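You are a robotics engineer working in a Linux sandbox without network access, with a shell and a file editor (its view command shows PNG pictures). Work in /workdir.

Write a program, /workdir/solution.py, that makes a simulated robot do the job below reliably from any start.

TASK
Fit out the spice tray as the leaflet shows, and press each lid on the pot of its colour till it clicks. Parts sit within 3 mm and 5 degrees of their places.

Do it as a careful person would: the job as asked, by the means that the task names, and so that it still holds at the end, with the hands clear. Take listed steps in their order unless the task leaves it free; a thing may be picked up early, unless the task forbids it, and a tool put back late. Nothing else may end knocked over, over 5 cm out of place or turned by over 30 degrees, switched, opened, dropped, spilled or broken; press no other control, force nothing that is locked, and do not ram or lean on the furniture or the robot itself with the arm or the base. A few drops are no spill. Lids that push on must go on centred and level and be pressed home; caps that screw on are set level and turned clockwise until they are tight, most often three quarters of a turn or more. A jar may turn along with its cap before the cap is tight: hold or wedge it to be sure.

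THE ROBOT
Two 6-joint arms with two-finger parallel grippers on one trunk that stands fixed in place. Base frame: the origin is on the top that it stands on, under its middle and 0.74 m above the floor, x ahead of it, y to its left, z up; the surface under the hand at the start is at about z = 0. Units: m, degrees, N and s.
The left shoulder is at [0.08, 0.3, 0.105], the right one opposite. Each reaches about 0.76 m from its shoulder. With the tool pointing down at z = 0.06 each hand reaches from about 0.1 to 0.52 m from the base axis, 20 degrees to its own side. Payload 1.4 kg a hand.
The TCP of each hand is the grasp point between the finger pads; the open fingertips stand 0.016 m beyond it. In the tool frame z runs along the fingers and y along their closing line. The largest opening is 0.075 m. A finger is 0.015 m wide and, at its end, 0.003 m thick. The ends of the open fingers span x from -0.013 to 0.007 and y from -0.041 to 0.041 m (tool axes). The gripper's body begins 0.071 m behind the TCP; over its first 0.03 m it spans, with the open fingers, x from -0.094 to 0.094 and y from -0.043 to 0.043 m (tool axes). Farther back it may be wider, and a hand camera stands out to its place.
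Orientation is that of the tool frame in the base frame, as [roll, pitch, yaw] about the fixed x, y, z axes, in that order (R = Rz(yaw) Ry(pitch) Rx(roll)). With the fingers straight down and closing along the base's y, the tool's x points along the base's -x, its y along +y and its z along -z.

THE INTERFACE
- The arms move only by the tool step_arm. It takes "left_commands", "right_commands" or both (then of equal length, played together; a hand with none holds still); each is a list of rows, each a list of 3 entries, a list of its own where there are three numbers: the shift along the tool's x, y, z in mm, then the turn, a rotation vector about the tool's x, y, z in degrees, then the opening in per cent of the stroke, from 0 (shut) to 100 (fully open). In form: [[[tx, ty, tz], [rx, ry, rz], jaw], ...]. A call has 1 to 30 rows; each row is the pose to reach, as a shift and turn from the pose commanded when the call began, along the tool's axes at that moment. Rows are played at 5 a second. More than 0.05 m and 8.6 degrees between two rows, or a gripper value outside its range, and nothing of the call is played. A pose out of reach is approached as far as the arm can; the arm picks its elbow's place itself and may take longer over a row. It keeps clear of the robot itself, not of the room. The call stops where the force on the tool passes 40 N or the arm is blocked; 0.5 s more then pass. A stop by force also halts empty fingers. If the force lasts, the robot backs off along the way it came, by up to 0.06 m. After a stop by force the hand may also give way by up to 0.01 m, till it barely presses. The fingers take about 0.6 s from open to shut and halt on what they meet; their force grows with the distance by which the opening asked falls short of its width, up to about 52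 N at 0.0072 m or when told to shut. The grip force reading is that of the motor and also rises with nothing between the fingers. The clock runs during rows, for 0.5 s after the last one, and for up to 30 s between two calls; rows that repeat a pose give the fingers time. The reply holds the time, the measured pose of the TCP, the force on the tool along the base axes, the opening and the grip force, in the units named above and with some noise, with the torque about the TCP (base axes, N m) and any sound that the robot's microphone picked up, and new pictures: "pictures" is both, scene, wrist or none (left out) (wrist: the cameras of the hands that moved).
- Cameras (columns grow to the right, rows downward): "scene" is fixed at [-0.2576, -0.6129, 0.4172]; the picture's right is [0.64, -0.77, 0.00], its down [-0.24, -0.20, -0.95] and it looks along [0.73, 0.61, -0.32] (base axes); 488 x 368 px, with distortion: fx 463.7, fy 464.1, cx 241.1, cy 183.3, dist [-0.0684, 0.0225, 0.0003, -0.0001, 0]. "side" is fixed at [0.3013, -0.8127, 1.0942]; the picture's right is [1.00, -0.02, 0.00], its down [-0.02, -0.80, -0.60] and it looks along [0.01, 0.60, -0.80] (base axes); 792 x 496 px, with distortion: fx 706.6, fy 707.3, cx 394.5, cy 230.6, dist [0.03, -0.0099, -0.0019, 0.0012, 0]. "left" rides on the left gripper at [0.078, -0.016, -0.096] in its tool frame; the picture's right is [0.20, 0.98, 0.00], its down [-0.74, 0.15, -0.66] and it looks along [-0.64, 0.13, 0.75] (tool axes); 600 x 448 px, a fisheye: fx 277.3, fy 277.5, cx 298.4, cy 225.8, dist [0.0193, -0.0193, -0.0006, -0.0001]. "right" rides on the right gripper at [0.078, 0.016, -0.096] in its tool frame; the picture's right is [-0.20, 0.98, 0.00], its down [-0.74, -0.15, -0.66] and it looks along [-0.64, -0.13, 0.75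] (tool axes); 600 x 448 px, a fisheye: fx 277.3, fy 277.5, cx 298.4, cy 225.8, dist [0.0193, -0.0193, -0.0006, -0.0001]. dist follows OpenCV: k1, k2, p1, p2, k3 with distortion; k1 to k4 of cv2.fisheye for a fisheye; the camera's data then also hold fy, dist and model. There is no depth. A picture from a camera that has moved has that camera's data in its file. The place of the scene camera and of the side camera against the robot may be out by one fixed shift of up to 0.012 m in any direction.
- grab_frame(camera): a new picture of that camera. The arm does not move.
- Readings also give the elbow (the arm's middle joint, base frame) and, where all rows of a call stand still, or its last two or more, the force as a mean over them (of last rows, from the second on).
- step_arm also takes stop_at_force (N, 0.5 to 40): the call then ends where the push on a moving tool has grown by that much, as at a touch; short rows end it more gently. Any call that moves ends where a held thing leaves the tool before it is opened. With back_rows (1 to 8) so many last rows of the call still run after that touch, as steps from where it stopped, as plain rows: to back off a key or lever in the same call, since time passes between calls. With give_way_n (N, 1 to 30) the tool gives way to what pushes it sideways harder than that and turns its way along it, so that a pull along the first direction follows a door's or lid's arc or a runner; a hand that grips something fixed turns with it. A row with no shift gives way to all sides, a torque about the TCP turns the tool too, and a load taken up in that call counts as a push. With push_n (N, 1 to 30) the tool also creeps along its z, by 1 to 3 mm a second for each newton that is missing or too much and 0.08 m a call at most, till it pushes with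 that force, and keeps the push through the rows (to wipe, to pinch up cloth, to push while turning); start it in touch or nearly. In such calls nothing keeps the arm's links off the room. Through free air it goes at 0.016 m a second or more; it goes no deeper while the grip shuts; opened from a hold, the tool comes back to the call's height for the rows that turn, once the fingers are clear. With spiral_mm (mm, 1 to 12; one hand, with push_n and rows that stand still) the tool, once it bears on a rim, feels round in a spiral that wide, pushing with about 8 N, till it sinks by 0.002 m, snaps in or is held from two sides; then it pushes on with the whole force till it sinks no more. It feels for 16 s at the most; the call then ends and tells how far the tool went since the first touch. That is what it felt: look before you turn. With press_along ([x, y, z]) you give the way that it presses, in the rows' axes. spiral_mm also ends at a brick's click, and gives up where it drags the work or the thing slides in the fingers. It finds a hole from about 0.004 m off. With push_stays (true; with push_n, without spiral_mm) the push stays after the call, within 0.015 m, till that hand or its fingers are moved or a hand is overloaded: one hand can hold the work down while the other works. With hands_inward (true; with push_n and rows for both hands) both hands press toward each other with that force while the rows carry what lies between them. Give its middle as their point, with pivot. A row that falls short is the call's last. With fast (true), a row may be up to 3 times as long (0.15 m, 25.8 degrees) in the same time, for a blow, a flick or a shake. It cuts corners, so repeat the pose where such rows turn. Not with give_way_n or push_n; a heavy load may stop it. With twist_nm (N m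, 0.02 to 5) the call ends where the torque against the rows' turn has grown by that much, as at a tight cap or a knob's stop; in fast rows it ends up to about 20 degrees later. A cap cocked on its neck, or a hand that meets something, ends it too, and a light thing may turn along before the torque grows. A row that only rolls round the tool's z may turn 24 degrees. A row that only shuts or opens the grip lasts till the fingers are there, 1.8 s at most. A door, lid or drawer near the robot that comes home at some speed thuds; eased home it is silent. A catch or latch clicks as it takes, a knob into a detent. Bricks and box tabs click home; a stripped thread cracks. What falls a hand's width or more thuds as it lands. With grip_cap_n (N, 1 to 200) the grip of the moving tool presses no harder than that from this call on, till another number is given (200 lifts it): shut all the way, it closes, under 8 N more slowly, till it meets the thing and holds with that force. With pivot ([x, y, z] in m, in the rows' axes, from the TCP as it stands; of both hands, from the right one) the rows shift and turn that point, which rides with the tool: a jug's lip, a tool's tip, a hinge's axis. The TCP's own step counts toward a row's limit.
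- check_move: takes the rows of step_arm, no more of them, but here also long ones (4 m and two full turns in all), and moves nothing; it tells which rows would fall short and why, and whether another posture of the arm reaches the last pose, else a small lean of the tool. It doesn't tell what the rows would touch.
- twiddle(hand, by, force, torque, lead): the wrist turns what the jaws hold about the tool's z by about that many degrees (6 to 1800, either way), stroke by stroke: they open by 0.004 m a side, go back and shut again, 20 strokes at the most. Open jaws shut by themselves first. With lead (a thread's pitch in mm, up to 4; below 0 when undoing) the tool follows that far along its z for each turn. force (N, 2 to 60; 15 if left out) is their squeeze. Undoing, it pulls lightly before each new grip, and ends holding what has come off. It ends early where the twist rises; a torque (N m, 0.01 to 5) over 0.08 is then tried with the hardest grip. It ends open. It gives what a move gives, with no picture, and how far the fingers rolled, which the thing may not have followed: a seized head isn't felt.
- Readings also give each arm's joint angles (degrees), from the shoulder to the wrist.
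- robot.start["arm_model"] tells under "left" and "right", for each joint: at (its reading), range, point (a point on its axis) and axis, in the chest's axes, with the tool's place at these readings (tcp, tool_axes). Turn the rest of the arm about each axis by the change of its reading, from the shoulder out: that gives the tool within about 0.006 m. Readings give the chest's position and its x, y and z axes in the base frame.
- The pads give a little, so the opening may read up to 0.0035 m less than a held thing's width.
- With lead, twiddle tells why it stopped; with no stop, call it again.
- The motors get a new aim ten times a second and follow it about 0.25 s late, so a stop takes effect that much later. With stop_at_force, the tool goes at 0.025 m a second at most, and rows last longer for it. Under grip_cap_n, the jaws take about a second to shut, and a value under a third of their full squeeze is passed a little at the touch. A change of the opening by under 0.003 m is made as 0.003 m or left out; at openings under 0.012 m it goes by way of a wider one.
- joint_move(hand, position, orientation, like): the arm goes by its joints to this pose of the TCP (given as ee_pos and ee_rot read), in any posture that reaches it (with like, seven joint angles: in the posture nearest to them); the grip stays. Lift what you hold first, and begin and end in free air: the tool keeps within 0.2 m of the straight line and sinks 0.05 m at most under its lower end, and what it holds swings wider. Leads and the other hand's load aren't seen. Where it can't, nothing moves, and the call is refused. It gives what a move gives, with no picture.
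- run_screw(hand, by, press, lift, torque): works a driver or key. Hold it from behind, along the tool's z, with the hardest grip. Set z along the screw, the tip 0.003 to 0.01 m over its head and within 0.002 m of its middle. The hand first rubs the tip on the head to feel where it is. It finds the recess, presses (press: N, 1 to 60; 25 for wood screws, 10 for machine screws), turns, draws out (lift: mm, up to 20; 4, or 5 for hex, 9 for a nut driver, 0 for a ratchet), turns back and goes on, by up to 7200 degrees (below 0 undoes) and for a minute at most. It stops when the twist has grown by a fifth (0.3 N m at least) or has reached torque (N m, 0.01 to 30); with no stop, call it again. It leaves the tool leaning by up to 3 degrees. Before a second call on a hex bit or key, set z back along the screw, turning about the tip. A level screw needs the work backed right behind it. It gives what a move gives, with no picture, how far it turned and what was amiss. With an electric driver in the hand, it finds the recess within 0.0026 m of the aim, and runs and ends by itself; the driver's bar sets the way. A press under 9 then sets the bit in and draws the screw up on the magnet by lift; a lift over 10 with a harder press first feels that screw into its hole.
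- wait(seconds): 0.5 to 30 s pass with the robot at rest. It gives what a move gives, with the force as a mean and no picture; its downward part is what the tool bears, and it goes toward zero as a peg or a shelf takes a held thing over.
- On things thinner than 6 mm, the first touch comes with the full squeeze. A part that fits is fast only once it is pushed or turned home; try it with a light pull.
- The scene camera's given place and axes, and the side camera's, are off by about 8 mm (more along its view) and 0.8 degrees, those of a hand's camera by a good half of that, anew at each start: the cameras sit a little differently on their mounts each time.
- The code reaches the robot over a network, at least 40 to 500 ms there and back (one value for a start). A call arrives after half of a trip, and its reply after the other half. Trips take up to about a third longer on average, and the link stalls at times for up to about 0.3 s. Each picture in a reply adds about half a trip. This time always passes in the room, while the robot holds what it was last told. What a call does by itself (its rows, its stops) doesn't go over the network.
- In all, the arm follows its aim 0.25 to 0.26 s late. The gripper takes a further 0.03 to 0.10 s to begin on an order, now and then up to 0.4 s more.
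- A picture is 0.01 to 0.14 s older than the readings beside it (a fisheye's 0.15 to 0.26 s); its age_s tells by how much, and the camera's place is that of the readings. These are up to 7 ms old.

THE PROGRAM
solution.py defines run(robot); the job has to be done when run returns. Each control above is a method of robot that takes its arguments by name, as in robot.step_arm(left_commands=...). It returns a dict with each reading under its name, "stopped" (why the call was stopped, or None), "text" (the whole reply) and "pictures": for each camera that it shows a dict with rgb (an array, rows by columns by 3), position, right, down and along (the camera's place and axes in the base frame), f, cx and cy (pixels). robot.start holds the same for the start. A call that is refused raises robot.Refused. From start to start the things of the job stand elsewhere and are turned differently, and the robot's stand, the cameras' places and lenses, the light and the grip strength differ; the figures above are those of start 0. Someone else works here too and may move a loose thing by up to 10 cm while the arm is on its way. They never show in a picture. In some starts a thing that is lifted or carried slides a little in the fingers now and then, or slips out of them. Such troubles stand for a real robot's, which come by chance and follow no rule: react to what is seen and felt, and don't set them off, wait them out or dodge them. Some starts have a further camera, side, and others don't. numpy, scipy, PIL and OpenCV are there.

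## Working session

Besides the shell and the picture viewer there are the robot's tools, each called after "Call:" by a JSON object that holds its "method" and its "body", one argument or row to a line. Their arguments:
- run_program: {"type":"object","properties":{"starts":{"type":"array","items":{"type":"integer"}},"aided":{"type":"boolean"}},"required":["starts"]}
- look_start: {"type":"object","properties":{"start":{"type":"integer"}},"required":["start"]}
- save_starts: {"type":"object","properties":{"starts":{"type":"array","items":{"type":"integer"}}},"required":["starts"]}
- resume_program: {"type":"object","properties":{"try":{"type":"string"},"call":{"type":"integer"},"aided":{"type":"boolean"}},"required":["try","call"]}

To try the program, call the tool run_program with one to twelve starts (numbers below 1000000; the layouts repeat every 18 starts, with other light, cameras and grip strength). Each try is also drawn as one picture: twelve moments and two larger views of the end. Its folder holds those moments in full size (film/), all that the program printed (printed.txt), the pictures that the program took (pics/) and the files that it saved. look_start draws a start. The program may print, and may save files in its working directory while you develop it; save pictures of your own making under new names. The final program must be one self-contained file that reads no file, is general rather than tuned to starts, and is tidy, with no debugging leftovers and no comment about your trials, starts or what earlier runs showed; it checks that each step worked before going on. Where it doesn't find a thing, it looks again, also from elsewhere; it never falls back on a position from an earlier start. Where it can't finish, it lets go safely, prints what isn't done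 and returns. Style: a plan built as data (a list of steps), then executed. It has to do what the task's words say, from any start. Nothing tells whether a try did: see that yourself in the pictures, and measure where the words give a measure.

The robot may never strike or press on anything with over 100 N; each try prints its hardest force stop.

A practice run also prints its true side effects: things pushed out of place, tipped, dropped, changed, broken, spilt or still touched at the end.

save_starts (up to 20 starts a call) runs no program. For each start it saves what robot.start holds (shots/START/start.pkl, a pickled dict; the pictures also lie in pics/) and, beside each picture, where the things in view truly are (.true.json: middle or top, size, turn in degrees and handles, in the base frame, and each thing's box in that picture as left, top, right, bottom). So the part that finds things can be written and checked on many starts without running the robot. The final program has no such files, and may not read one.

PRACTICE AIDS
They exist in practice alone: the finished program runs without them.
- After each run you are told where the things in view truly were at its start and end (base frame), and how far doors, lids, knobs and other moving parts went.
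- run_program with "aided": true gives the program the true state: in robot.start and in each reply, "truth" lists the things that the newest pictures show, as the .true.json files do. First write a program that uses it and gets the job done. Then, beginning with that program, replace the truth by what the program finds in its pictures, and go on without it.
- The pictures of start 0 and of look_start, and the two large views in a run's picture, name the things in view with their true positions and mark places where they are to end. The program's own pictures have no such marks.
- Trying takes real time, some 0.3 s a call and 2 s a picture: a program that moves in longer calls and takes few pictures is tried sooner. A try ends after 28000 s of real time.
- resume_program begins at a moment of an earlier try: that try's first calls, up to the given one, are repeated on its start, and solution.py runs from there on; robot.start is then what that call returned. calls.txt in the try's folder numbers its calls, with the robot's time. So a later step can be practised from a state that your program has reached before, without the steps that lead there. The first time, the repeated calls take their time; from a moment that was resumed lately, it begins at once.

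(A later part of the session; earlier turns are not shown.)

```bash
cd /workdir && cat src/c_vision.py src/d_search.py
```

```text
# ---------------------------------------------------------------- pictures

class View:
    """A picture of a hand's camera, with the state of the arm when it was taken."""

    def __init__(self, arm, picture):
        self.arm, self.joints, self.width = arm, arm.joints, arm.width
        self.correction = np.eye(4)
        self.focal = np.array([picture["f"], picture["fy"]])
        self.centre = np.array([picture["cx"], picture["cy"]])
        self.lens = np.r_[picture["dist"][::-1], 1]
        self.image = cv2.GaussianBlur(picture["rgb"].astype(np.float32), (0, 0), 0.6)
        self.image *= arm.balance
        self.masks = {held: self.open_to(held) for held in (False, True)}
        self.likeness = classify(self.image, self.masks[False])

    @property
    def tool(self):
        return self.arm.chain.forward(self.joints + self.arm.offsets)

    @property
    def pose(self):
        return self.correction @ self.tool @ self.arm.mount

    def project(self, points):
        """The pixels of points that are given in the camera's frame."""
        aside = np.hypot(points[..., 0], points[..., 1]) + 1e-12
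        angle = np.arctan2(aside, points[..., 2])
        bent = angle * np.polyval(self.lens, np.minimum(angle, 1.3) ** 2)
        return points[..., :2] * (bent / aside)[..., None] * self.focal + self.centre

    def rays(self, pixels):
        """The directions of pixels in the camera's frame."""
        offset = (pixels - self.centre) / self.focal
        angle = bent = norm(offset)[..., None]
        for _ in range(5):
            angle = bent / np.polyval(self.lens, np.minimum(angle, 1.3) ** 2)
        return np.concatenate([unit(offset) * np.sin(angle), np.cos(angle)], -1)

    def cover(self, mask, points, grow=0):
        """Clear the patch of a mask that points in the camera's frame span."""
        if len(points):
            outline = cv2.convexHull(self.project(points).round().astype(np.int32))
            cv2.fillConvexPoly(mask, outline, 0)
            cv2.polylines(mask, [outline], True, 0, 1 + 2 * grow)

    def open_to(self, held=False):
        """1 where the hand does not hide the room (or a thing that it holds), else 0."""
        mask = np.zeros(self.image.shape[:2], np.float32)
        cv2.circle(mask, tuple(self.centre.round().astype(int)), IMAGE_RADIUS, 1, -1)
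        mask[[0, -1]] = mask[:, [0, -1]] = 0
        for part in hand_screens(self.arm.side, self.width, held):
            self.cover(mask, carry(inverse(self.arm.mount), part), 2)
        return mask


IMAGE_RADIUS = 282


def sample(image, pixels):
    """An image's values at pixels, with bytes taken as shares of 255; 0 outside it."""
    flat = pixels.reshape(-1, pixels.shape[-2], 2).astype(np.float32)
    values = cv2.remap(image, flat[..., 0], flat[..., 1], cv2.INTER_LINEAR)
    return values.reshape(pixels.shape[:-1] + image.shape[2:]) / np.float32(255 if image.itemsize == 1 else 1)


# How each material looks.  Glow grows with saturation and brightness; tint is saturation
# without the noise of dark pixels; shade is brightness, without highlights, against that around.
LOOKS = {
    "wood": dict(hue=(29, 48), saturation=(0.28, 0.58), brightness=(0.27, 9)),
    "hollow": dict(hue=(28.5, 42), saturation=(0.44, 9), brightness=(-1, 0.38)),
    "tray": dict(hue=(16, 28.5), saturation=(0.42, 9), glow=(-1, 0.96)),
    "any wood": dict(hue=(-15, 58), saturation=(0.28, 9)),
    "paper": dict(saturation=(-1, 0.17), brightness=(0.5, 9)),
    "board": dict(saturation=(-1, 0.12), brightness=(0.17, 0.47)),
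    "green": dict(hue=(105, 150), saturation=(0.31, 9)),
    "yellow": dict(hue=(39, 58), saturation=(0.52, 9), glow=(0.85, 9)),
    "red": dict(hue=(-15, 12), saturation=(0.3, 9)),
    "black": dict(tint=(-1, 0.15), shade=(-1, 0.64)),
    "orange": dict(hue=(12, 30), saturation=(0.4, 9), glow=(0.92, 9)),
    "blue": dict(hue=(200, 240), saturation=(0.3, 9))}
SOFTNESS = dict(hue=5, saturation=0.1, brightness=0.12, glow=0.12, tint=0.08, shade=0.25)


def classify(image, mask):
    """For each material, how much each pixel looks like it, from 0 to 255."""
    hue, saturation, value = cv2.split(cv2.cvtColor(image / 255, cv2.COLOR_RGB2HSV))
    around = cv2.blur(value * mask, (141, 141)) / (cv2.blur(mask, (141, 141)) + 1e-6)
    traits = dict(hue=(hue + 60) % 360 - 60, saturation=saturation, brightness=value,
                  glow=saturation + 0.6 * value, tint=saturation * value / (value + 0.05),
                  shade=cv2.morphologyEx(value, cv2.MORPH_OPEN, np.ones((5, 5))) / (around + 1e-6))
    return {material: cv2.convertScaleAbs(np.prod([
        np.clip(0.5 + np.minimum(traits[name] - low, high - traits[name]) / SOFTNESS[name], 0, 1)
        for name, (low, high) in look.items()], 0), alpha=255) for material, look in LOOKS.items()}


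# ---------------------------------------------------------------- fitting models to pictures

def pixel_normals(view, local, points, tangents):
    """The pixels of edge points, and the directions across the edges there."""
    pixels = view.project(carry(local, points))
    ahead = unit(view.project(carry(local, points + 0.1 * MM * tangents)) - pixels)
    return pixels, ahead[:, ::-1] * [1, -1]


def hidden(view, rays, depths, others, motion):
    """Which points (rays in the camera's frame, and depths) lie behind other things.

    The things in the tray are taken along by a motion.
    """
    behind = np.zeros(len(rays), bool)
    for other in others:
        camera = inverse(motion @ other.pose if other.placed else other.pose) @ view.pose
        towards, turned = other.middle - origin(camera), rotate(camera, rays)
        near = norm(np.cross(turned, towards)) < other.radius
        if near.any():
            behind[near] |= other.cast(origin(camera), turned[near])[0] < depths[near] - MM
    return behind


def visible_edges(view, thing, pose, others):
    """Points on the edges that a view shows clearly, their directions and the two materials."""
    local = inverse(view.pose) @ pose
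    eye = origin(inverse(local))
    points, tangents = map(np.concatenate, zip(*(
        edge for solid in thing.solids for edge in solid.edges(eye, thing.step))))
    pixels, across = pixel_normals(view, local, points, tangents)
    probes = view.rays(pixels + np.array([-1.5, -0.04, 0.04, 1.5])[:, None, None] * across)
    depth, material, face = (values.reshape(4, -1) for values in
                             thing.cast(eye, probes.reshape(-1, 3) @ local[:3, :3]))
    sharp = thing.colour != "wood"      # a divider's edges are rounded: only its outline is clear
    surface, distance = 3 * material + face * sharp, norm(points - eye)
    keep = ((abs(depth[1:3].min(0) - distance) < 2 * MM)
            & ((surface[1] != surface[2]) | sharp & (abs(depth[1] - depth[2]) > 3 * MM))
            & (surface[0] == surface[1]) & (surface[2] == surface[3])
            & (sample(view.masks[thing is view.arm.load], pixels) > 0.9))
    motion = pose @ inverse(thing.pose) if thing.kind == "tray" and thing.pose is not None else np.eye(4)
    keep[keep] = ~hidden(view, probes[1, keep], distance[keep], others, motion)
    return points[keep], tangents[keep], material[1:3, keep]


def seek_edges(view, pixels, across, sides, span):
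    """How far from each pixel its edge lies, and how clear it is.

    Over a wide span the edge is where the expected materials meet, over a narrow one
    where the colour changes most.
    """
    offsets = np.arange(-span - 2, span + 2.1, 0.5)
    lines = pixels[:, None] + offsets[:, None] * across[:, None]
    if span > 3:
        profile = sum(sample(view.likeness[MATERIALS[m]], lines)
                      * (1.0 * (sides[1] == m) - (sides[0] == m))[:, None]
                      for m in set(sides.ravel()) - {0}) + 0 * lines[..., 0]
        strength = sum(np.roll(profile, -k, 1) - np.roll(profile, k, 1) for k in (2, 4)) / 1.5
    else:
        sideways = (across[:, ::-1] * [1, -1])[:, None]
        profile = sum(sample(view.image, lines + k * sideways) for k in (-1, 0, 1)) / 3
        strength = (norm(np.roll(profile, -1, 1) - np.roll(profile, 1, 1))
                    / (norm(profile) + 100) - 0.012) / 0.04
    best = 4 + (strength * np.exp(-0.5 * (offsets / span) ** 2))[:, 4:-4].argmax(1)
    before, peak, after = (strength[np.arange(len(best)), best + k] for k in (-1, 0, 1))
    refined = np.clip((after - before) / np.maximum(2 * peak - before - after, 1e-6), -2, 2)
    return offsets[best] + refined / 4, np.clip(peak, 0, 1)


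def fit_edges(views, edges_of, pose, anchor, spread, spans):
    """Move a pose till its edges lie on those in the views.

    The spread tells how far the pose may be out along and about the anchor's axes.
    Returns the pose and the share of its edges that the views bear out.
    """
    step, stiffness = np.zeros(6), np.diag(np.array(spread) ** -2.0)
    for span in spans:
        poses = np.array([anchor @ from_step(step + nudge) @ inverse(anchor) @ pose
                          for nudge in 1e-4 * np.eye(7, 6, -1)])
        found = []
        for view in views:
            local = inverse(view.pose) @ poses
            points, tangents, sides = edges_of(view, poses[0])
            if len(points):
                pixels, across = pixel_normals(view, local[0], points, tangents)
                slopes = dot(view.project(carry(local[1:], points)) - pixels, across).T / 1e-4
                found.append((slopes, *seek_edges(view, pixels, across, sides, span)))
        if sum(len(part[0]) for part in found) < 20:
            return pose, 0.0
        slopes, gaps, clarity = map(np.concatenate, zip(*found))
        change = np.zeros(6)
        for width in span * np.array([1, 0.6, 0.4, 0.3, 0.2, 0.2, 0.2, 0.2]):
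            weights = clarity / (1 + ((gaps - slopes @ change) / width) ** 2) / (span / 2) ** 2
            change = np.linalg.solve(slopes.T * weights @ slopes + stiffness,
                                     slopes.T * weights @ gaps - stiffness @ step)
        step += change
    support = np.mean(clarity * (abs(gaps - slopes @ change) < 0.4 * span))
    return anchor @ from_step(step) @ inverse(anchor) @ pose, support


def fit(views, thing, pose, spread, others, spans, axes=np.eye(4)):
    """Fit a thing to views; the spread is in mm and degrees, along and about the given axes."""
    anchor = frame(axes[:3, :3], origin(pose @ shift(thing.middle)))
    return fit_edges(views, lambda view, now: visible_edges(view, thing, now, others), pose,
                     anchor, np.array(spread) * np.repeat([MM, DEG], 3), spans)


def refit(views, thing, guesses, spread, others, axes=np.eye(4)):
    """Fit a thing to close views from guess after guess, till two fits agree on a good pose."""
    fits = []
    for guess in guesses:
        fits += [fit(views, thing, guess, spread, others, spans, axes)
                 for spans in ((12, 7, 4, 3, 2, 2), (3, 3, 3, 2, 2))]
        fits.sort(key=score_of, reverse=True)
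        (best, support), (rival, _) = fits[:2]
        if support > 0.7 and norm(origin(best - rival)) < MM:
            break
    return fits[0]


def scattered(pose, radius):
    """A pose, and a ring of poses round it."""
    return shift(np.r_[[0 * Z], radius * Tube.circle(1, 1)]) @ pose


# ---------------------------------------------------------------- searching for things

# The ways in which each kind of thing may rest: its tilt in degrees, and the height under it.
RESTS = {
    "tray": [(0, 0)],
    "long divider": [(0, BOARD_TOP), (0, BOARD_TOP), (90, 0), (90, BOARD_TOP)],
    "pot": [(0, 0), (0, BOARD_TOP), (30, 0), (30, 0), (90, 0), (90, 0), (90, BOARD_TOP), (180, 0)],
    "lid": [(0, 0), (0, BOARD_TOP), (25, 0), (45, 0), (60, 0), (60, 0), (135, 0), (135, BOARD_TOP)]}
RESTS["short divider"] = RESTS["long divider"]
TRAY_LEVELS = (TRAY_FLOOR, 24 * MM, TRAY_TOP, 47 * MM)      # what a dropped thing may rest on, besides
SURE = 0.55             # the merit of a pose that needs no second look
PLAUSIBLE = 0.3
GAUDY = ("wood", "hollow", "green", "yellow", "red", "orange", "blue")
MAP_STEP = 4 * MM
MAP_POINTS = np.stack(np.meshgrid(np.arange(0.08, 0.66, MAP_STEP), np.arange(-0.58, 0.58, MAP_STEP),
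                                  [0.0], indexing="ij"), -1)[:, :, 0]


def unexplained(view, others):
    """1 where a view shows neither its arm nor one of the other things, else 0."""
    mask, chain, camera = view.masks[False].copy(), view.arm.chain, inverse(view.pose)
    upper_arm = carry(camera @ chain.link(view.joints, 2), np.linspace(*chain.points[1:3], 12))
    bodies = [centre + 45 * MM * unit(np.cross(centre, Tube.circle(1, 0.4))) for centre in upper_arm]
    bodies += [carry(camera @ other.pose, other.corners) for other in others
               if other.kind not in ("board", "box")]
    for points in bodies:
        view.cover(mask, points[unit(points)[:, 2] > 0.3])
    return mask


def chart(views, masks, material, height, unseen=0.0):
    """A map of the table: how far the views show a material at a height over each spot."""
    total = seen = 0
    for view, mask in zip(views, masks):
        points = carry(inverse(view.pose), MAP_POINTS + height * Z)
        weight = sample(mask, view.project(points)) / norm(points) ** 2
        total += weight * sample(view.likeness[material], view.project(points))
        seen += weight
    return (total + 3 * unseen) / (seen + 3)


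def likely_spots(views, masks, thing):
    """The spots of the table where the views show patches of a thing's colours and size."""
    spots, size, height = [], thing.radius / MAP_STEP, (45 if thing.dropped else 30) * MM
    for material, count in [(thing.colour, 5)] + [("wood", 3)] * (thing.kind == "pot"):
        share = chart(views, masks, material, height)
        contrast = cv2.GaussianBlur(share, (0, 0), size / 3) - cv2.GaussianBlur(share, (0, 0), size)
        for _ in range(count):
            for spot in spots + [view.arm.chain.base + 40 * MM * X for view in views]:
                contrast[norm((MAP_POINTS - spot)[..., :2]) < (45 if spot[2] else 55) * MM] = 0
            if contrast.max() > 0.01:
                spots.append(MAP_POINTS[np.unravel_index(contrast.argmax(), share.shape)] + height * Z)
    return spots


def coverage(views, masks, thing, poses, spot):
    """For each material and pose: how much of it is in view, and how much of that looks right."""
    seen, right = np.zeros((2, len(MATERIALS), len(poses)))
    for view, mask in zip(views, masks):
        local = (inverse(view.pose) @ poses).astype(np.float32)
        for material, points, normals in thing.skin:
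            points = carry(local, points.astype(np.float32))
            facing = -dot(normals.astype(np.float32) @ np.swapaxes(local[:, :3, :3], 1, 2), points)
            pixels = view.project(points)
            area = (np.maximum(facing, 0) / norm(points) ** 3 * sample(mask, pixels)
                    * norm(spot - origin(view.pose)))
            seen[MATERIALS.index(material)] += area.sum(1)
            right[MATERIALS.index(material)] += dot(area, sample(view.likeness[material], pixels))
    return seen, right


def best_rests(views, masks, thing, spot):
    """The poses near a spot that agree best with the views, by a narrowing random search."""
    def poses_of(states):
        x, y, yaw, tilt, level = states.T
        poses = shift(np.c_[x, y, 0 * x]) @ turn(Z, yaw) @ turn(X, tilt) @ shift(-thing.middle)
        return thing.rested(poses, level)

    random = np.random.default_rng(0)
    rests = np.array(RESTS[thing.kind]) * [DEG, 1]
    if thing.dropped:
        rests = np.r_[rests, np.stack(grid(np.unique(rests[:, 0]), TRAY_LEVELS), -1)]
    count, reach = 100, 0.3 * thing.radius
    spread = np.array([reach, reach, 0.5, 12 * DEG, 2 * MM]) * np.ones((len(rests), 1, 5))
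    spread[abs(np.sin(2 * rests[:, 0])) < 0.01, :, 3] = 0
    states = np.concatenate([random.normal(spot[:2], reach, (len(rests), count, 2)),
                             random.uniform(-np.pi, np.pi, (len(rests), count, 1)),
                             rests[:, None].repeat(count, 1)], -1)
    for narrowing in (0.6, 0.4, 0.25, 0.15, 0.1, 0.06, 0.04, 0):
        seen, right = coverage(views, masks, thing, poses_of(states.reshape(-1, 5)), spot)
        scores = (right - 0.4 * seen).sum(0).reshape(states.shape[:2])
        scores /= 0.6 * seen.sum(0).max() + 1e-9
        leading = np.argsort(-scores.max(1))[:max(3, round(narrowing * 12))]
        leading = leading[scores.max(1)[leading] >= scores.max() - narrowing / 2 - 0.08]
        best = np.argsort(-scores[leading], 1)[:, :5, None]
        states, spread = np.take_along_axis(states[leading], best, 1), spread[leading]
        states = np.concatenate([states, random.normal(states.repeat(14, 1), narrowing * spread)], 1)
    poses = poses_of(states[:, 0])[scores[leading].max(1) > 0.05]
    if not thing.round:     # only its notches tell which way round a divider lies
        poses = np.r_[poses, poses[tilt_of(poses) > 45 * DEG] @ turn(Y, np.pi, thing.middle)]
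    return poses


def likelihood(thing, pose, others):
    """1 for a pose in which a thing rests on the table or a board as it was last seen, less for a stranger one."""
    corners = carry(pose, thing.corners)
    level = corners * [1, 1, 0] + BOARD_TOP / 2 * Z
    outside = np.min([FAR + 0 * level[:, 0]] + [other.distance(carry(inverse(other.pose), level))
                                                for other in others if other.kind == "board"], 0)
    sunk = np.min(corners[:, 2] - BOARD_TOP * (outside < -6 * MM)) < -10 * MM
    borne = thing.dropped and any(norm(other.centre - origin(pose)) < other.radius + thing.radius
                                  for other in others if other.kind == "tray")
    afloat = np.min(corners[:, 2] - BOARD_TOP * (outside < 6 * MM)) > 10 * MM and not borne
    upset = tilt_of(pose) > 120 * DEG and not thing.dropped
    astray = corners[:, 0].min() < 0.1      # among the robot's feet
    moved = 0 if thing.pose is None else norm(origin(pose - thing.pose))
    return (0.65 if sunk or afloat or astray else 1) * (0.75 if upset else 1) / (1 + moved / 0.6)


def merit_of(views, masks, thing, pose, others):
    """How well a pose bears up, from 0 to about 1: by its edges, colours and surroundings."""
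    centre = origin(pose @ shift(thing.middle))
    seen, right = (sums[:, 0] for sums in coverage(views, masks, thing, pose[None], centre))
    paint, least = MATERIALS.index(thing.colour), 0.1 * thing.radius ** 2
    colours = right.sum() / (seen.sum() + 5 * least) * right[paint] / (seen[paint] + 5 * least)
    supports, weights, spills = [], [], []
    for view, mask in zip(views, masks):
        middle = origin(inverse(view.pose) @ shift(centre))
        ring = unit(np.cross(middle, Tube.circle(1, 0.2))) * thing.radius
        weights.append(sample(mask, view.project(middle + 0.6 * ring)).mean() / norm(middle) + 1e-9)
        around = view.project(middle + 1.3 * ring)
        spills.append(np.mean(sample(view.likeness[thing.colour], around) * sample(mask, around)))
        supports.append(fit([view], thing, pose, (2, 2, 2, 1, 1, 1), others, (3, 2))[1])
    edges = np.average(np.array(supports) * (1 - np.array(spills)) ** 2, 0, weights)
    return np.sqrt(colours) * edges * likelihood(thing, pose, others)


def polish(pose, merit, views, masks, thing, others):
    """Try other tilts of a round thing whose pose is in doubt; return the best pose and its merit."""
    random = np.random.default_rng(0)
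    for attempt in range(24 * thing.round):
        if not 0.15 < merit < SURE:
            break
        centre = shift(origin(pose @ shift(thing.middle)))
        step = random.normal(0, [2.5 * MM, 2.5 * MM, MM, 14 * DEG, 14 * DEG, 0])
        trial, _ = fit([views[attempt % len(views)]], thing, centre @ from_step(step) @ inverse(centre) @ pose,
                       (3, 3, 1, 10, 10, 3), others, (3, 3, 3, 2))
        pose, merit = max((pose, merit), (trial, merit_of(views, masks, thing, trial, others)), key=score_of)
    return pose, merit


def search(views, thing, others, spots=None):
    """Find a thing in views, anywhere or near given spots: its likeliest pose and its merit."""
    masks = [unexplained(view, [other for other in others if not (thing.dropped and other.placed)])
             for view in views]
    best = None, 0.0, [], []
    for spot in spots or likely_spots(views, masks, thing):
        ring = spot + thing.radius / 2 * Tube.circle(1, 1)
        worth = np.array([sample(mask, view.project(carry(inverse(view.pose), ring))).mean()
                          / norm(spot - origin(view.pose)) for view, mask in zip(views, masks)])
        chosen = [i for i in np.argsort(-worth) if worth[i] > max(1, 0.4 * worth.max())
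                  and views[i].arm is views[worth.argmax()].arm][:3]
        close, clear = [views[i] for i in chosen], [masks[i] for i in chosen]
        for pose in best_rests(close, clear, thing, spot) if chosen else ():
            tilting = 6 if abs(np.sin(2 * tilt_of(pose))) > 0.1 or thing.dropped else 1
            pose, _ = fit(close, thing, pose, (3, 3, 2, tilting, tilting, 3), others, (4, 3, 3))
            best = max(best, (pose, merit_of(close, clear, thing, pose, others), close, clear), key=score_of)
        if best[1] > SURE:
            break
    return polish(*best, thing, others)


def find_fixture(views, fixture, poses, inner, outer):
    """Find a fixture by its border: the views show it at the inner points (mm), and not at the outer.

    Returns it in a list, which is empty if none of the poses is borne out.
    """
    contrast = 0
    for view in views:
        pixels = view.project(carry(inverse(view.pose) @ poses, np.r_[inner, outer] * MM))
        seen = np.minimum(*np.split(sample(view.masks[False], pixels), 2, 1))
        contrast += dot(seen, np.subtract(*np.split(sample(view.likeness[fixture.colour], pixels), 2, 1)))
    fixture.pose = poses[contrast.argmax()]
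    LOG(fixture.name, origin(fixture.pose) / MM, contrast.max() / len(inner))
    return [fixture] if contrast.max() > 0.8 * len(inner) else []


def find_leaflet(views):
    x, y, yaw = grid(np.arange(0.42, 0.68, 0.005), np.arange(-0.25, 0.25, 0.01), [-4, 0, 4])
    poses = shift(np.c_[x, y, 0 * x]) @ turn(Z, (90 + yaw) * DEG) @ turn(X, 30 * DEG)
    borders = [along(np.array([(-side, 0, 90), (-side, 0, foot), (side, 0, foot), (side, 0, 90)]), 12)
               for side, foot in ((201, 7), (219, -7))]
    return find_fixture(views, make_leaflet(), poses, *borders)


def find_box(views):
    x, y = grid(np.arange(0.25, 0.52, 0.004), np.arange(-0.64, -0.38, 0.004))
    borders = [along(np.array([(inward, -100, 0), (inward, -inward, 0), (200, -inward, 0)]), 12)
               for inward in (4, -4)]
    return find_fixture(views, make_box(), shift(np.c_[x, y, 0 * x]), *borders)


def find_board(views, depth, others):
    """The board of the given depth (mm) on the side of the arm that took the views."""
    board = make_board(depth)
    masks = [unexplained(view, others) * (1 - np.max([view.likeness[m] for m in GAUDY], 0) / np.float32(255))
             for view in views]
    evidence = chart(views, masks, "board", BOARD_TOP, 0.6) - 0.6
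    span = np.arange(-50, 51) * MAP_STEP
    patch = np.stack(grid(span, span, [BOARD_TOP / 2]), -1)
    options = []
    for yaw in np.arange(-21, 22, 3) * DEG:
        gaps = board.distance(carry(turn(Z, -yaw), patch)).reshape(len(span), -1)
        score = cv2.filter2D(evidence, -1, 2.0 * (gaps < 0) - (gaps < 16 * MM), borderType=cv2.BORDER_REPLICATE)
        score[MAP_POINTS[..., 1] * views[0].arm.outward < 0] = -np.inf
        spot = MAP_POINTS[np.unravel_index(score.argmax(), score.shape)]
        options.append((score.max(), shift(spot) @ turn(Z, yaw)))
    pose = max(options, key=lambda option: option[0])[1]
    board.pose, _ = fit(views, board, pose, (4, 4, 1, 0.3, 0.3, 2), others, (8, 5, 4))
    return board
```

```bash
cd /workdir && cat src/e_arm.py src/f_calibration.py
```

```text
# ---------------------------------------------------------------- the hand

STROKE = 75 * MM
GREY_PATCH = np.s_[425:445, 270:330]

# The outline of each finger of the left hand as its camera sees it, in mm: from the outer
# root over the tip to the inner root, with y counted outward from the pad.
FINGER_OUTLINES = np.array([
    [(7.35, 24.07, -60.41), (7.6, 23.94, -55.18), (7.66, 7.04, -14.6), (5.21, 2.93, 16.05),
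     (4.83, 0.05, 16.0), (-10.44, -0.22, 10.68), (-55.9, 2.58, -42.1)],
    [(4.32, 24.41, -66.62), (8.08, 20.67, -50.45), (8.15, 5.38, -14.4), (5.17, 2.95, 16.02),
     (4.71, 0.08, 15.94), (-7.07, -0.3, 14.74), (-48.18, 1.82, -32.06)]]) * MM


def at_fingers(points, width):
    """Points of one finger, or of each, put on both fingers of an opened hand."""
    return (points + Y * width / 2) * np.array([[[1, -1, 1]], [[1, 1, 1]]])


def hand_screens(side, width, held):
    """Groups of points in the tool's frame that span what the hand hides from its camera."""
    front = np.array([(7, 0, -60), (8, 25, -60), (8, 24, -54), (8, 7, -15), (7, 0, -15)]) * MM
    tip = np.array([(8, 0, -15), (8, 7, -15), (5, 3, 16), (5, 0, 16), (8, 0, -15)]) * MM
    flare = np.array([(5, 0, 16), (-7, 0, 16), (-56, 0, -40), (-90, 0, -50), (-90, 38, -50),
                      (7, 0, -60), (7, 0, -15)]) * MM
    body = np.array([(8, -56, -58), (8, 56, -58), (8, 56, -130), (8, -56, -130), (8, -56, -58),
                     (-95, -62, -55), (-95, 62, -55)]) * MM
    parts = (front, tip) if held else (front, tip, flare)
    return [along(body)] + [points for part in parts for points in at_fingers(along(part), width)]


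def hand_points(side, width):
    """Points on the outside of the hand, in the tool's frame."""
    ridges = [[(5, 0, 16), (7, 0, -15), (7, 0, -58)], [(5, 3, 16), (8, 7, -15), (8, 24, -55)],
              [(5, 0, 16), (-6, 0, 16), (-20, 0, -2), (-40, 0, -21), (-90, 0, -45)],
              [(5, 3, 16), (-6, 3, 16), (-20, 8, -2), (-40, 18, -21), (-90, 40, -45)]]
    fingers = np.concatenate([along(np.array(ridge) * MM, 4) for ridge in ridges])
    body = np.stack(grid((-95, -44, 8), np.linspace(-62, 62, 5), (-60,)), -1)
    camera = np.array([(x, y + (16 if side == "right" else -16), z) for y in (-16, 0, 16)
                       for x, z in ((66, -100), (87, -88), (103, -110))])
    wrist = np.concatenate([36 * Tube.circle(1, 1) + (-44, 0, z) for z in (-120, -190)])
    return np.concatenate([*at_fingers(np.unique(fingers, axis=0), width),
                           body * MM, camera * MM, wrist * MM])


# ---------------------------------------------------------------- the arms

TOUCH = 3.0             # N: the least force that is not mere friction in the joints
ROW_SHIFT = 35 * MM
ROW_TURN = 7.5 * DEG
STIFFNESS = np.array([75, 75, 75, 10, 10, 10])      # of the joints, in N m a radian


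def paced(route, pace):
    """Evenly spaced poses along a route, one for each row of a move."""
    steps = np.array([to_step(step) for step in inverse(route[:-1]) @ route[1:]])
    rows = np.r_[0, np.cumsum(np.maximum(norm(steps[:, :3]) / ROW_SHIFT, norm(steps[:, 3:]) / ROW_TURN))] / pace
    marks = np.linspace(0, rows[-1], int(rows[-1]) + 2)[1:]
    return [blend(route[int(i)], route[min(int(i) + 1, len(steps))], i % 1)
            for i in np.interp(marks, rows, np.arange(len(route)))]


class Arm:
    """One arm.  Its poses are true ones: readings corrected by the offsets of its joints."""

    def __init__(self, robot, side):
        self.robot, self.side, self.reply = robot, side, robot.start
        self.chain = Chain(robot.start, side)
        self.outward = np.sign(self.chain.base[1])
        self.offsets = np.zeros(6)
        self.opening = STROKE
        self.aim, self.fell_short = self.read_pose, False
        self.load, self.grip, self.span = None, None, 0.0     # a held part, its pose and its width
        picture = robot.start["pictures"][side]
        axes = np.array([picture[name] for name in ("right", "down", "along")]).T
        self.mount = inverse(self.read_pose) @ frame(axes, picture["position"])
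        grey = picture["rgb"][GREY_PATCH].mean((0, 1))
        self.balance = 80 / np.median(picture["rgb"][:200, 100:500].max(2)) * grey.mean() / grey

    def read(self, name):
        return np.array(self.reply[f"{self.side}_{name}"])

    @property
    def read_pose(self):
        axes = Rotation.from_euler("xyz", self.read("ee_rot"), degrees=True).as_matrix()
        return frame(axes, self.read("ee_pos"))

    @property
    def joints(self):
        return self.chain.solve(self.read_pose)

    @property
    def pose(self):
        return self.chain.forward(self.joints + self.offsets)

    @property
    def target(self):
        """The pose to which the tool is drawn."""
        return self.chain.forward(self.chain.solve(self.aim) + self.offsets)

    @property
    def width(self):
        return float(self.read("gripper_width"))

    @property
    def bearing(self):
        """The force with which the hand bears down on something."""
        return self.read("contact_force")[2]

    def holds(self):
        """Whether the fingers stand as far apart as the held part is wide."""
        return self.width > 1.5 * MM and -4 * MM < self.width - self.span < 2.5 * MM

    def margin(self, poses):
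        """How far the joints are from their ends at these poses; below 0 out of reach."""
        return self.chain.margin(self.chain.solve(poses) - self.offsets)

    def stance(self, bearing, radius, height, lean, roll=0):
        """A pose round the arm's base, pointing down and outward; angles in degrees."""
        return (shift(self.chain.base) @ turn(Z, self.outward * bearing * DEG)
                @ shift([radius, 0, height]) @ turn(Y, -lean * DEG)
                @ turn(Z, self.outward * roll * DEG) @ FINGERS_DOWN)

    def gazes(self, spot, leans, roll, distance):
        """For each lean, the pose from which the camera looks at a spot over the fingers."""
        bearing = heading(spot - self.chain.base) * self.outward / DEG
        poses = np.array([self.stance(bearing, 0, 0, lean, roll) for lean in leans])
        sight = origin(poses @ self.mount @ shift(distance * unit(np.array([0, -0.33, 1]))))
        return shift(spot - sight) @ poses

    def loaded(self, pose, force, point):
        """The pose to draw the tool to, so that it stays at a pose and pushes at a point."""
        joints = self.chain.solve(pose)
        nudges = self.chain.forward(joints + 1e-4 * np.eye(6)) @ inverse(self.chain.forward(joints))
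        levers = (carry(nudges, point[None])[:, 0] - point) / 1e-4
        limits = self.chain.range.T + self.offsets + [[DEG], [-DEG]]
        return self.chain.forward(np.clip(joints + levers @ force / STIFFNESS, *limits))

    def commands(self, poses, gain):
        """The rows that lead the tool through the poses, and the aim that they end with.

        The gain is the share of the present miss that is made up for.  It is 0 while the hand
        bears on something: the soft arm then presses as a spring that is drawn to the poses.
        """
        aims = self.chain.forward(self.chain.solve(np.array(poses)) - self.offsets)
        jaw = float(np.clip(100 * self.opening / STROKE, 0, 100))
        steps = [to_step(pose) for pose in inverse(blend(self.aim, self.read_pose, gain)) @ aims]
        rows = [[(step[:3] / MM).tolist(), (step[3:] / DEG).tolist(), jaw] for step in steps]
        return {f"{self.side}_commands": rows}, aims[-1]

    def can_reach(self, pose):
        """Whether the robot can hold the tool at a pose and keep clear of itself."""
        return "no clear posture" not in self.robot.check_move(**self.commands([pose], 0)[0])["text"]

    def play(self, poses, opening=None, gain=1.0, **options):
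        """Make one call that leads the tool through the poses."""
        if opening is not None:
            self.opening = opening
        commands, aim = self.commands(poses, gain)
        self.reply = self.robot.step_arm(**commands, **options)
        self.fell_short = "out of reach" in self.reply["text"] and distance_between(aim, self.read_pose) > 7 * MM
        self.aim = self.read_pose if self.reply["stopped"] or self.fell_short else aim

    def follow(self, route, opening=None, look=False, gain=1.0, pace=1.0):
        """Follow a close-set row of poses; with look, return the view from the last."""
        poses = paced(route, pace)
        for _ in range(5):
            if len(poses) > 28:
                self.play(poses[:26], opening, gain)
                self.expect_free_way()
                poses, gain = paced(np.array([self.target, *poses[26:]]), pace), 0
        options = {"pictures": "wrist"} if look else {}
        self.play(poses + poses[-1:] * (2 if look else 1), opening, gain, **options)
        self.expect_free_way()
        return View(self, self.reply["pictures"][self.side]) if look else None

    def expect_free_way(self):
        if self.reply["stopped"]:
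            raise Setback(f"the {self.side} arm was stopped: {self.reply['stopped']}")

    def go(self, *poses, opening=None, look=False, gain=1.0, pace=1.0):
        """Move straight from pose to pose."""
        route = np.array([blend(self.target, self.pose, gain), *poses])
        return self.follow(route, opening, look, gain, pace)

    def look(self):
        return self.go(self.target, look=True, gain=0)

    def glance(self):
        """The view from an arm at rest, with no move that would disturb the other."""
        return View(self, self.robot.grab_frame(camera=self.side)["pictures"][self.side])

    def settle(self, pose, tolerance, point, gain=1.0):
        """Move to a pose, and nudge on against friction till a point of the tool is near its place."""
        self.go(pose, gain=gain, pace=0.3)
        for _ in range(7):
            miss = norm(origin((self.pose - pose) @ shift(point)) * [1, 1, 0.5])
            if miss < tolerance or self.fell_short or self.bearing > TOUCH:
                break
            self.play([pose], gain=0.6)
            self.expect_free_way()

    def ease(self):
        """Take back the push of a hand that bears on something."""
        self.go(self.pose, gain=0, pace=0.5)
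        for _ in range(3):
            if self.bearing > TOUCH:
                self.go(self.loaded(self.target, (self.bearing - 1) * Z, origin(self.pose)), gain=0, pace=0.5)
                self.aim = self.read_pose

    def squeeze(self, opening):
        self.play([self.target] * 2, opening, gain=0)

    def outline(self, poses, width):
        """Points on the hand and on the motor of the wrist, for each pose of the tool."""
        rim = rotate(turn(self.chain.axes[4], np.arange(6) * np.pi / 3), 34 * MM * self.chain.axes[1])
        motor = self.chain.wrist + 105 * MM * self.chain.axes[4] + rim
        return np.concatenate([carry(poses, hand_points(self.side, width)),
                               carry(self.chain.link(self.chain.solve(poses), 4), motor)], -2)



# ---------------------------------------------------------------- calibration

def calibrate_camera(arm, picture):
    """Find where the camera truly sits on the hand, from the open fingers in its picture."""
    view = View(arm, picture)
    outlines = FINGER_OUTLINES if arm.outward > 0 else FINGER_OUTLINES[::-1]
    points, tangents = [], []
    for sign, corners in zip((1, -1), at_fingers(outlines, view.width)):
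        for a, b, count in zip(corners, corners[1:], (6, 18, 12, 2, 5, 22)):
            points += list(np.linspace(a, b, count + 2)[1:-1])
            tangents += [sign * unit(b - a)] * count
    points, tangents = np.array(points), np.array(tangents)

    grey = np.median(view.image[GREY_PATCH])
    bright = view.image.mean(2)
    dull = np.exp(-(np.ptp(view.image, axis=2) / (3 + 0.1 * bright)) ** 2)
    dark = (dull * np.clip(3 - bright / grey, 0, 1)).astype(np.float32)
    _, across = pixel_normals(view, inverse(arm.mount), points, tangents)
    shifts = np.stack(grid(*[np.arange(-17.5, 17.6, 1.25) * MM] * 3), -1)
    pixels = view.project(carry(inverse(arm.mount) @ shift(shifts), points))
    scores = (sample(dark, pixels - 2.5 * across) - sample(dark, pixels + 2.5 * across)).mean(1)
    tool, support = fit_edges([view], lambda *_: (points, tangents, None),
                              view.tool @ shift(shifts[scores.argmax()]), view.pose,
                              [5 * MM] * 3 + [0.4 * DEG] * 3, (3, 3, 2, 2, 1.5, 1.5))
    if support > 0.4:
        arm.mount = inverse(tool) @ view.pose
    return support > 0.4


def calibrate_joints(arms, sightings):
    """Find the joints' offsets from sightings of the level tray; return its pose and the misfit.

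    A sighting is a view and the tray's pose in the frame of its camera.
    """
    def tray_pose(values):
        return shift([*values[:2], 0]) @ turn(Z, values[2])

    def misfit(values):
        for arm, offsets in zip(arms, values[3:].reshape(-1, 6)):
            arm.offsets = offsets
        errors = np.array([to_step(inverse(tray_pose(values)) @ view.pose @ seen)
                           for view, seen in sightings]) / np.repeat([0.8 * MM, 0.3 * DEG], 3)
        return np.r_[errors.ravel() / (1 + errors.ravel() ** 2 / 9) ** 0.25, values[3:] / (1.5 * DEG)]

    first = sightings[0][0].pose @ sightings[0][1]
    guess = np.r_[origin(first)[:2], heading(first[:3, 0]), np.zeros(6 * len(arms))]
    values = least_squares(misfit, guess).x
    LOG("calibration", np.sqrt(np.mean(misfit(values) ** 2)), abs(misfit(values)).max(), values[3:] / DEG)
    return tray_pose(values), np.mean(misfit(values) ** 2)
```

```bash
cd /workdir && cat src/g_planning.py
```

```text
# ---------------------------------------------------------------- planning grasps and ways

PINCH = np.array([-1, 0, 10]) * MM      # the point between the pads that is put on a thing
FINGERTIP = np.array([0, 0, 16]) * MM
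HOVER = 35 * MM
BARRED = 200                            # the cost of a grasp that is out of the question
SLANT = 22 * MM                         # how much lower a divider's far end goes in than its near end

# The ways to hold each kind of thing: the width between the pads and the point that they pinch
# (mm), the hand's roll about the thing's x and its largest tilt about y (degrees), and a cost.
# The first ones suit the work in the tray; a lying divider is taken by its edges.
HOLDS = {
    "pot": [(44, (0, 0, 36.5), 0, 20, 0), (44, (0, 0, 38.5), 0, 50, 0.5), (44, (0, 0, 30), 0, 180, 2)],
    "lid": [(14, (0, 0, 17.5), 0, 20, 0), (14, (0, 0, 19.5), 0, 40, 0.5), (44, (0, 0, 7), 0, 180, 6)],
    "long divider": [(4, (-12, 0, 20), 0, 40, 0)],
    "short divider": [(4, (-24, 0, 21), 0, 40, 0)]}
for ways in HOLDS["long divider"], HOLDS["short divider"]:
    ways += [(28, (x, -8 * side, 14), 90 * side, 5, cost) for x, side, cost
             in ((40, -1, 2), (40, 1, 3), (-40, -1, 3), (-40, 1, 3))]


@dataclass
class Grasp:
    arm: Arm
    width: float            # of the thing between the pads
    hold: np.ndarray        # the tool's pose in the thing's frame
    pose: np.ndarray        # the thing's pose, turned so that the hold lies as planned
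    opening: float          # of the fingers on their way to the thing
    cost: float


def gaps_to(things, points):
    """The least distance of each set of points from the things, up to 30 mm."""
    gaps = np.full(points.shape[:-1], 30 * MM)
    for thing in things:
        near = norm(points - thing.centre) < thing.radius + 30 * MM
        if near.any():
            local = carry(inverse(thing.pose), points[near])
            if thing.kind == "tray":
                distance = np.min([solid.distance(local) for solid in thing.solids], 0)
            else:
                distance = thing.distance(local)
            gaps[near] = np.minimum(gaps[near], distance)
    return np.minimum(gaps, points[..., 2]).min(-1)


def excess(value, limit, scale):
    return (np.maximum(value - limit, 0) / scale) ** 2


def reach_cost(arm, poses, way):
    """The cost of poses and of backing off from them by a shift; infinite out of reach."""
    margin = np.minimum(arm.margin(poses), arm.margin(shift(way) @ poses))
    cost = (excess(-margin, -12 * DEG, 6 * DEG) + (arm.chain.solve(poses)[..., 5] / 2) ** 2
            + (tilt_of(poses @ FINGERS_DOWN) / (45 * DEG)) ** 2)
    leeway = 2 * DEG if arm.load else 0
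    return np.where((margin > 3 * DEG - leeway) & (tilt_of(poses @ FINGERS_DOWN) < 62 * DEG + leeway),
                    cost, np.inf)


def room_cost(arm, poses, way, width, close, others, leeway):
    """The cost of crowding other things at poses and on the way back from them.

    The hand is meant to come close to some things; it only must not touch those.
    """
    points = arm.outline(poses, width)
    points = np.concatenate([points + share * way[..., None, :] for share in (0, 0.4, 1)], -2)
    gaps, narrows = gaps_to(others, points), gaps_to(close, points)
    cloths = 0              # they lie a hand's width beyond the boards
    for board in (thing for thing in others if thing.kind == "board"):
        outside = points[..., 1] * np.sign(board.centre[1]) - abs(board.centre[1]) - 0.245
        cloths += 10 * np.any((outside > 0) & (points[..., 2] < 0.06), -1)
    feet = norm((abs(points) - abs(arm.chain.base))[..., :2]) + np.maximum(points[..., 2] - 0.11, 0)
    cost = (excess(-gaps, -14 * MM, 6 * MM) + excess(-narrows, -2.5 * MM, 1.5 * MM)
            + excess(-feet.min(-1), -95 * MM, 12 * MM) + cloths)
    least = 0 if arm.load else 2 * MM
    return np.where((gaps > least - leeway) & (narrows > least - MM), cost, np.inf)


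def best_poses(arm, poses, way, width, close, others, cost=0, leeway=0):
    """For each row of a table of tool poses: the cost of its best pose, and which that is."""
    way = way + 0 * origin(poses)
    cost = cost + reach_cost(arm, poses, way)
    total, rows = np.full(cost.shape, np.inf), np.arange(len(cost))[:, None]
    for batch in np.array_split(np.argsort(cost, 1), max(1, cost.shape[1] // 8), 1):
        due = np.zeros(cost.shape, bool)
        due[rows, batch] = cost[rows, batch] < total.min(1, keepdims=True)
        if due.any():
            total[due] = cost[due] + room_cost(arm, poses[due], way[due], width, close, others, leeway)
    return total.min(1), total.argmin(1)


def spins(thing, count):
    """The turns about its own axis that leave a thing as it is."""
    count = count if thing.round else 2
    return turn(Z, np.arange(count) * 2 * np.pi / count)


def nearest_spin(thing, pose, like):
    """Of the poses that look like the given one, the one turned most like another."""
    options = pose @ spins(thing, 720)
    return options[np.argmax(options[:, :3, 0] @ like[:3, 0] + options[:, :3, 1] @ like[:3, 1])]


def release_width(width):
    """How far the fingers open to let go of a thing of a width."""
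    return max(width + 5 * MM, 16 * MM)


def best_puts(arm, thing, holds, width, goals, close, others):
    """For each hold: the cost of setting a thing down at the best of the goals, and that goal."""
    poses, costs = goals
    if not thing.round:
        slanted = poses @ shift(HOVER * Z) @ turn(Y, SLANT / thing.radius / 2)
        costs = costs + reach_cost(arm, slanted @ holds[:, None], 0 * Z)
    cost, choice = best_poses(arm, poses @ holds[:, None], HOVER * Z, release_width(width),
                              close, others, costs)
    return cost, poses[choice]


def doubt_cost(arm, thing, poses, others):
    """The cost of poses from which a thing is hidden, or from which it was tried in vain."""
    sights = origin(poses @ arm.mount)[..., None, :] - thing.centre
    unseen = gaps_to(others, thing.centre + sights * np.linspace(0.15, 0.9, 12)[:, None]) < 3 * MM
    repeats = sum(cost * (distance_between(poses, tried) < 12 * MM) for tried, cost in thing.tried)
    return np.where(unseen, np.inf, repeats)


def holds_at(point, roll, tilts):
    """The tool's poses in a thing's frame for one way of holding it, at each of the tilts."""
    return shift(np.array(point) * MM) @ turn(X, roll * DEG) @ turn(Y, tilts) @ FINGERS_DOWN @ shift(-PINCH)


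def best_grasp(arms, thing, goals, close, others, direct, leeway=0):
    """The best way to take a thing so that it can be set down at one of the goals, or None.

    A direct grasp is one that suits the work in the tray.  With leeway, the fingers open
    less, and may brush what is near.
    """
    options, turned = [], thing.pose @ spins(thing, 36)
    for arm in arms:
        for width, point, roll, limit, cost in HOLDS[thing.kind][:1 + thing.round if direct else None]:
            tilts = np.arange(-limit, limit + 1, 10 if thing.round else 5) * DEG
            holds = holds_at(point, roll, tilts)
            poses, opening = turned @ holds[:, None], (width + 16) * MM - leeway
            costs, spin = best_poses(arm, poses, -HOVER * poses[..., :3, 2], opening, [thing],
                                     close + others, doubt_cost(arm, thing, poses, close + others), leeway)
            costs += cost + direct * (tilts / (25 * DEG)) ** 2
            able = np.isfinite(costs)
            if able.any():
                costs[able] += best_puts(arm, thing, holds[able], width * MM, goals, close, others)[0]
                best = costs.argmin()
                options.append(Grasp(arm, width * MM, holds[best], turned[spin[best]], opening,
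                                     costs[best]))
    return min((grasp for grasp in options if grasp.cost < np.inf), key=lambda grasp: grasp.cost,
               default=None)


def best_handover(giver, taker):
    """The grasp by which one hand takes by its faces the divider that the other holds by its edges."""
    part, held = giver.load, inverse(giver.grip)
    width, point, *_ = HOLDS[part.kind][0]
    holds = turn(Z, np.pi * (held[0, 3] < 0)) @ holds_at(point, 0, np.array([-20, -10, 0]) * DEG)
    x, y, yaw, slant, roll = grid((0.18, 0.24, 0.3), (-0.06, 0, 0.06), range(0, 360, 15), (-15, 0, 15),
                                  (-55, -45, -35, 35, 45, 55))
    poses = shift(np.c_[x, y, 0 * x + 0.14]) @ turn(Z, yaw * DEG) @ turn(Y, slant * DEG) @ turn(X, roll * DEG)
    costs = sum(reach_cost(arm, tools, -2 * HOVER * tools[..., :3, 2])
                for arm, tools in ((giver, poses @ held), (taker, poses @ holds[:, None])))
    hold, pose = np.unravel_index((costs + [[0], [1], [2]]).argmin(), costs.shape)
    return Grasp(taker, width * MM, holds[hold], poses[pose], 22 * MM, costs[hold, pose])


def best_shove(arm, thing, others):
    """The cost, the tool's first pose and the shift with which shut fingers push a thing into the open."""
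    spokes, length = Tube.circle(1, 0.13), thing.radius + 50 * MM
    rings = thing.centre + 0.8 * thing.radius * spokes
    crowding = sum(excess(-gaps_to(others, rings + share * length * spokes[:, None]), -10 * MM, 5 * MM)
                   for share in np.linspace(0.2, 1, 5))
    freest = np.argsort(crowding)[:12]
    tips, ways = thing.centre - (thing.radius + 12 * MM) * spokes[freest] - 3 * MM * Z, length * spokes[freest]
    yaw, pitch, roll = grid(range(0, 360, 30), (-20, 0, 20), (-15, 0, 15))
    poses = (shift(tips)[:, None] @ turn(Z, yaw * DEG) @ turn(Y, pitch * DEG) @ turn(X, roll * DEG)
             @ FINGERS_DOWN @ shift(-FINGERTIP))
    costs = crowding[freest, None] + room_cost(arm, poses, ways[:, None], 0, [], others, 0)
    costs, choice = best_poses(arm, poses, HOVER * Z, 0, [thing], others,
                               costs + reach_cost(arm, poses, ways[:, None]))
    best = costs.argmin()
    return costs[best], poses[best, choice[best]], ways[best]


def resting_goals(arms, thing, others):
    """Poses in which a thing may be set aside on a free, flat spot, and their costs.

    Spots that both arms reach well come first.  A thing that cannot be stood up in one go
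    is laid down so that the next grasp can do it.
    """
    boards = [other for other in others if other.kind == "board"]
    spots = np.stack(grid(np.arange(0.16, 0.42, 0.015), np.arange(-0.42, 0.42, 0.015), [0.0]), -1)
    patches = spots[:, None] + thing.radius * 1.2 * np.r_[Tube.circle(1, 0.4), [0 * Z]]
    on_board = np.array([gaps_to(boards, patch[:, None] + 10 * MM * Z) < 0 for patch in patches])
    levels = BOARD_TOP * on_board.all(1)
    room = gaps_to([other for other in others if other.kind != "board"],
                   patches + (levels[:, None, None] + 25 * MM) * Z)
    radii = np.array([norm(spots - arm.chain.base) for arm in arms])
    costs = (excess(radii.max(0), 0.3, 0.15) + excess(-radii.min(0), -0.25, 0.05)
             + excess(-room, -25 * MM, 10 * MM))
    costs[(on_board.any(1) != on_board.all(1)) | (room < 4 * MM)] = np.inf
    poses, prices = [], []
    for _ in range(4):
        best = costs.argmin()
        for tilt, price in RELEASES[thing.kind]:
            for sign in {1, 1 - 2 * (tilt > 0)}:
                turns = turn(Z, np.arange(18) * 20 * DEG) @ turn(Y if thing.round else X, sign * tilt * DEG)
                options = thing.rested(shift(spots[best]) @ turns @ shift(-thing.middle), levels[best])
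                homeward = unit(arms[radii[:, best].argmin()].chain.base - spots[best])
                poses.append(options)
                prices.append(costs[best] + price + (tilt >= 90) * 8 * (1 - options[:, :3, 2] @ homeward))
        costs[norm(spots - spots[best]) < 0.07] = np.inf
    return np.concatenate(poses), np.concatenate(prices)


# The tilts (degrees) at which each kind of thing may be let go, and their costs.
RELEASES = {"pot": [(0, 0), (12, 1), (24, 4), (90, 25)],
            "lid": [(0, 0), (15, 0.7), (30, 2.5), (45, 6), (60, 12)],
            "long divider": [(0, 0), (90, 25)], "short divider": [(0, 0), (90, 25)]}
SAFE_HEIGHT = 80 * MM


def route_to(arm, pose, opening, others):
    """A way to a pose on which the shoulder lifts the hand and its load over everything."""
    joints = np.linspace(arm.joints + arm.offsets, arm.chain.solve(pose), 21)
    if norm(origin(pose) - origin(arm.pose)) < 20 * MM and np.ptp(joints, axis=0).max() < 15 * DEG:
        return np.array([arm.pose, pose])
    lifts = np.arange(0, 42, 3) * DEG
    raised = joints[:, None] - lifts[:, None] * np.eye(6)[1]
    poses = arm.chain.forward(raised)
    points = arm.outline(poses, max(opening, arm.width))
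    if arm.load:
        points = np.concatenate([points, carry(poses @ arm.grip, arm.load.corners)], -2)
    slack = np.minimum(gaps_to(others, points) - 15 * MM, points[..., 2].min(-1) - SAFE_HEIGHT)
    slack[arm.chain.margin(raised - arm.offsets) < np.minimum(
        arm.chain.margin(joints - arm.offsets), 2 * DEG)[:, None] - 1e-6] = -1
    lift = lifts[np.minimum(slack, 0).argmax(1)]
    lift = np.max(lift - 1.5 * DEG * abs(np.arange(21) - np.arange(21)[:, None]), 1)
    joints = np.r_[joints[:1], joints - lift[:, None] * np.eye(6)[1], joints[-1:]]
    return arm.chain.forward(joints)
```

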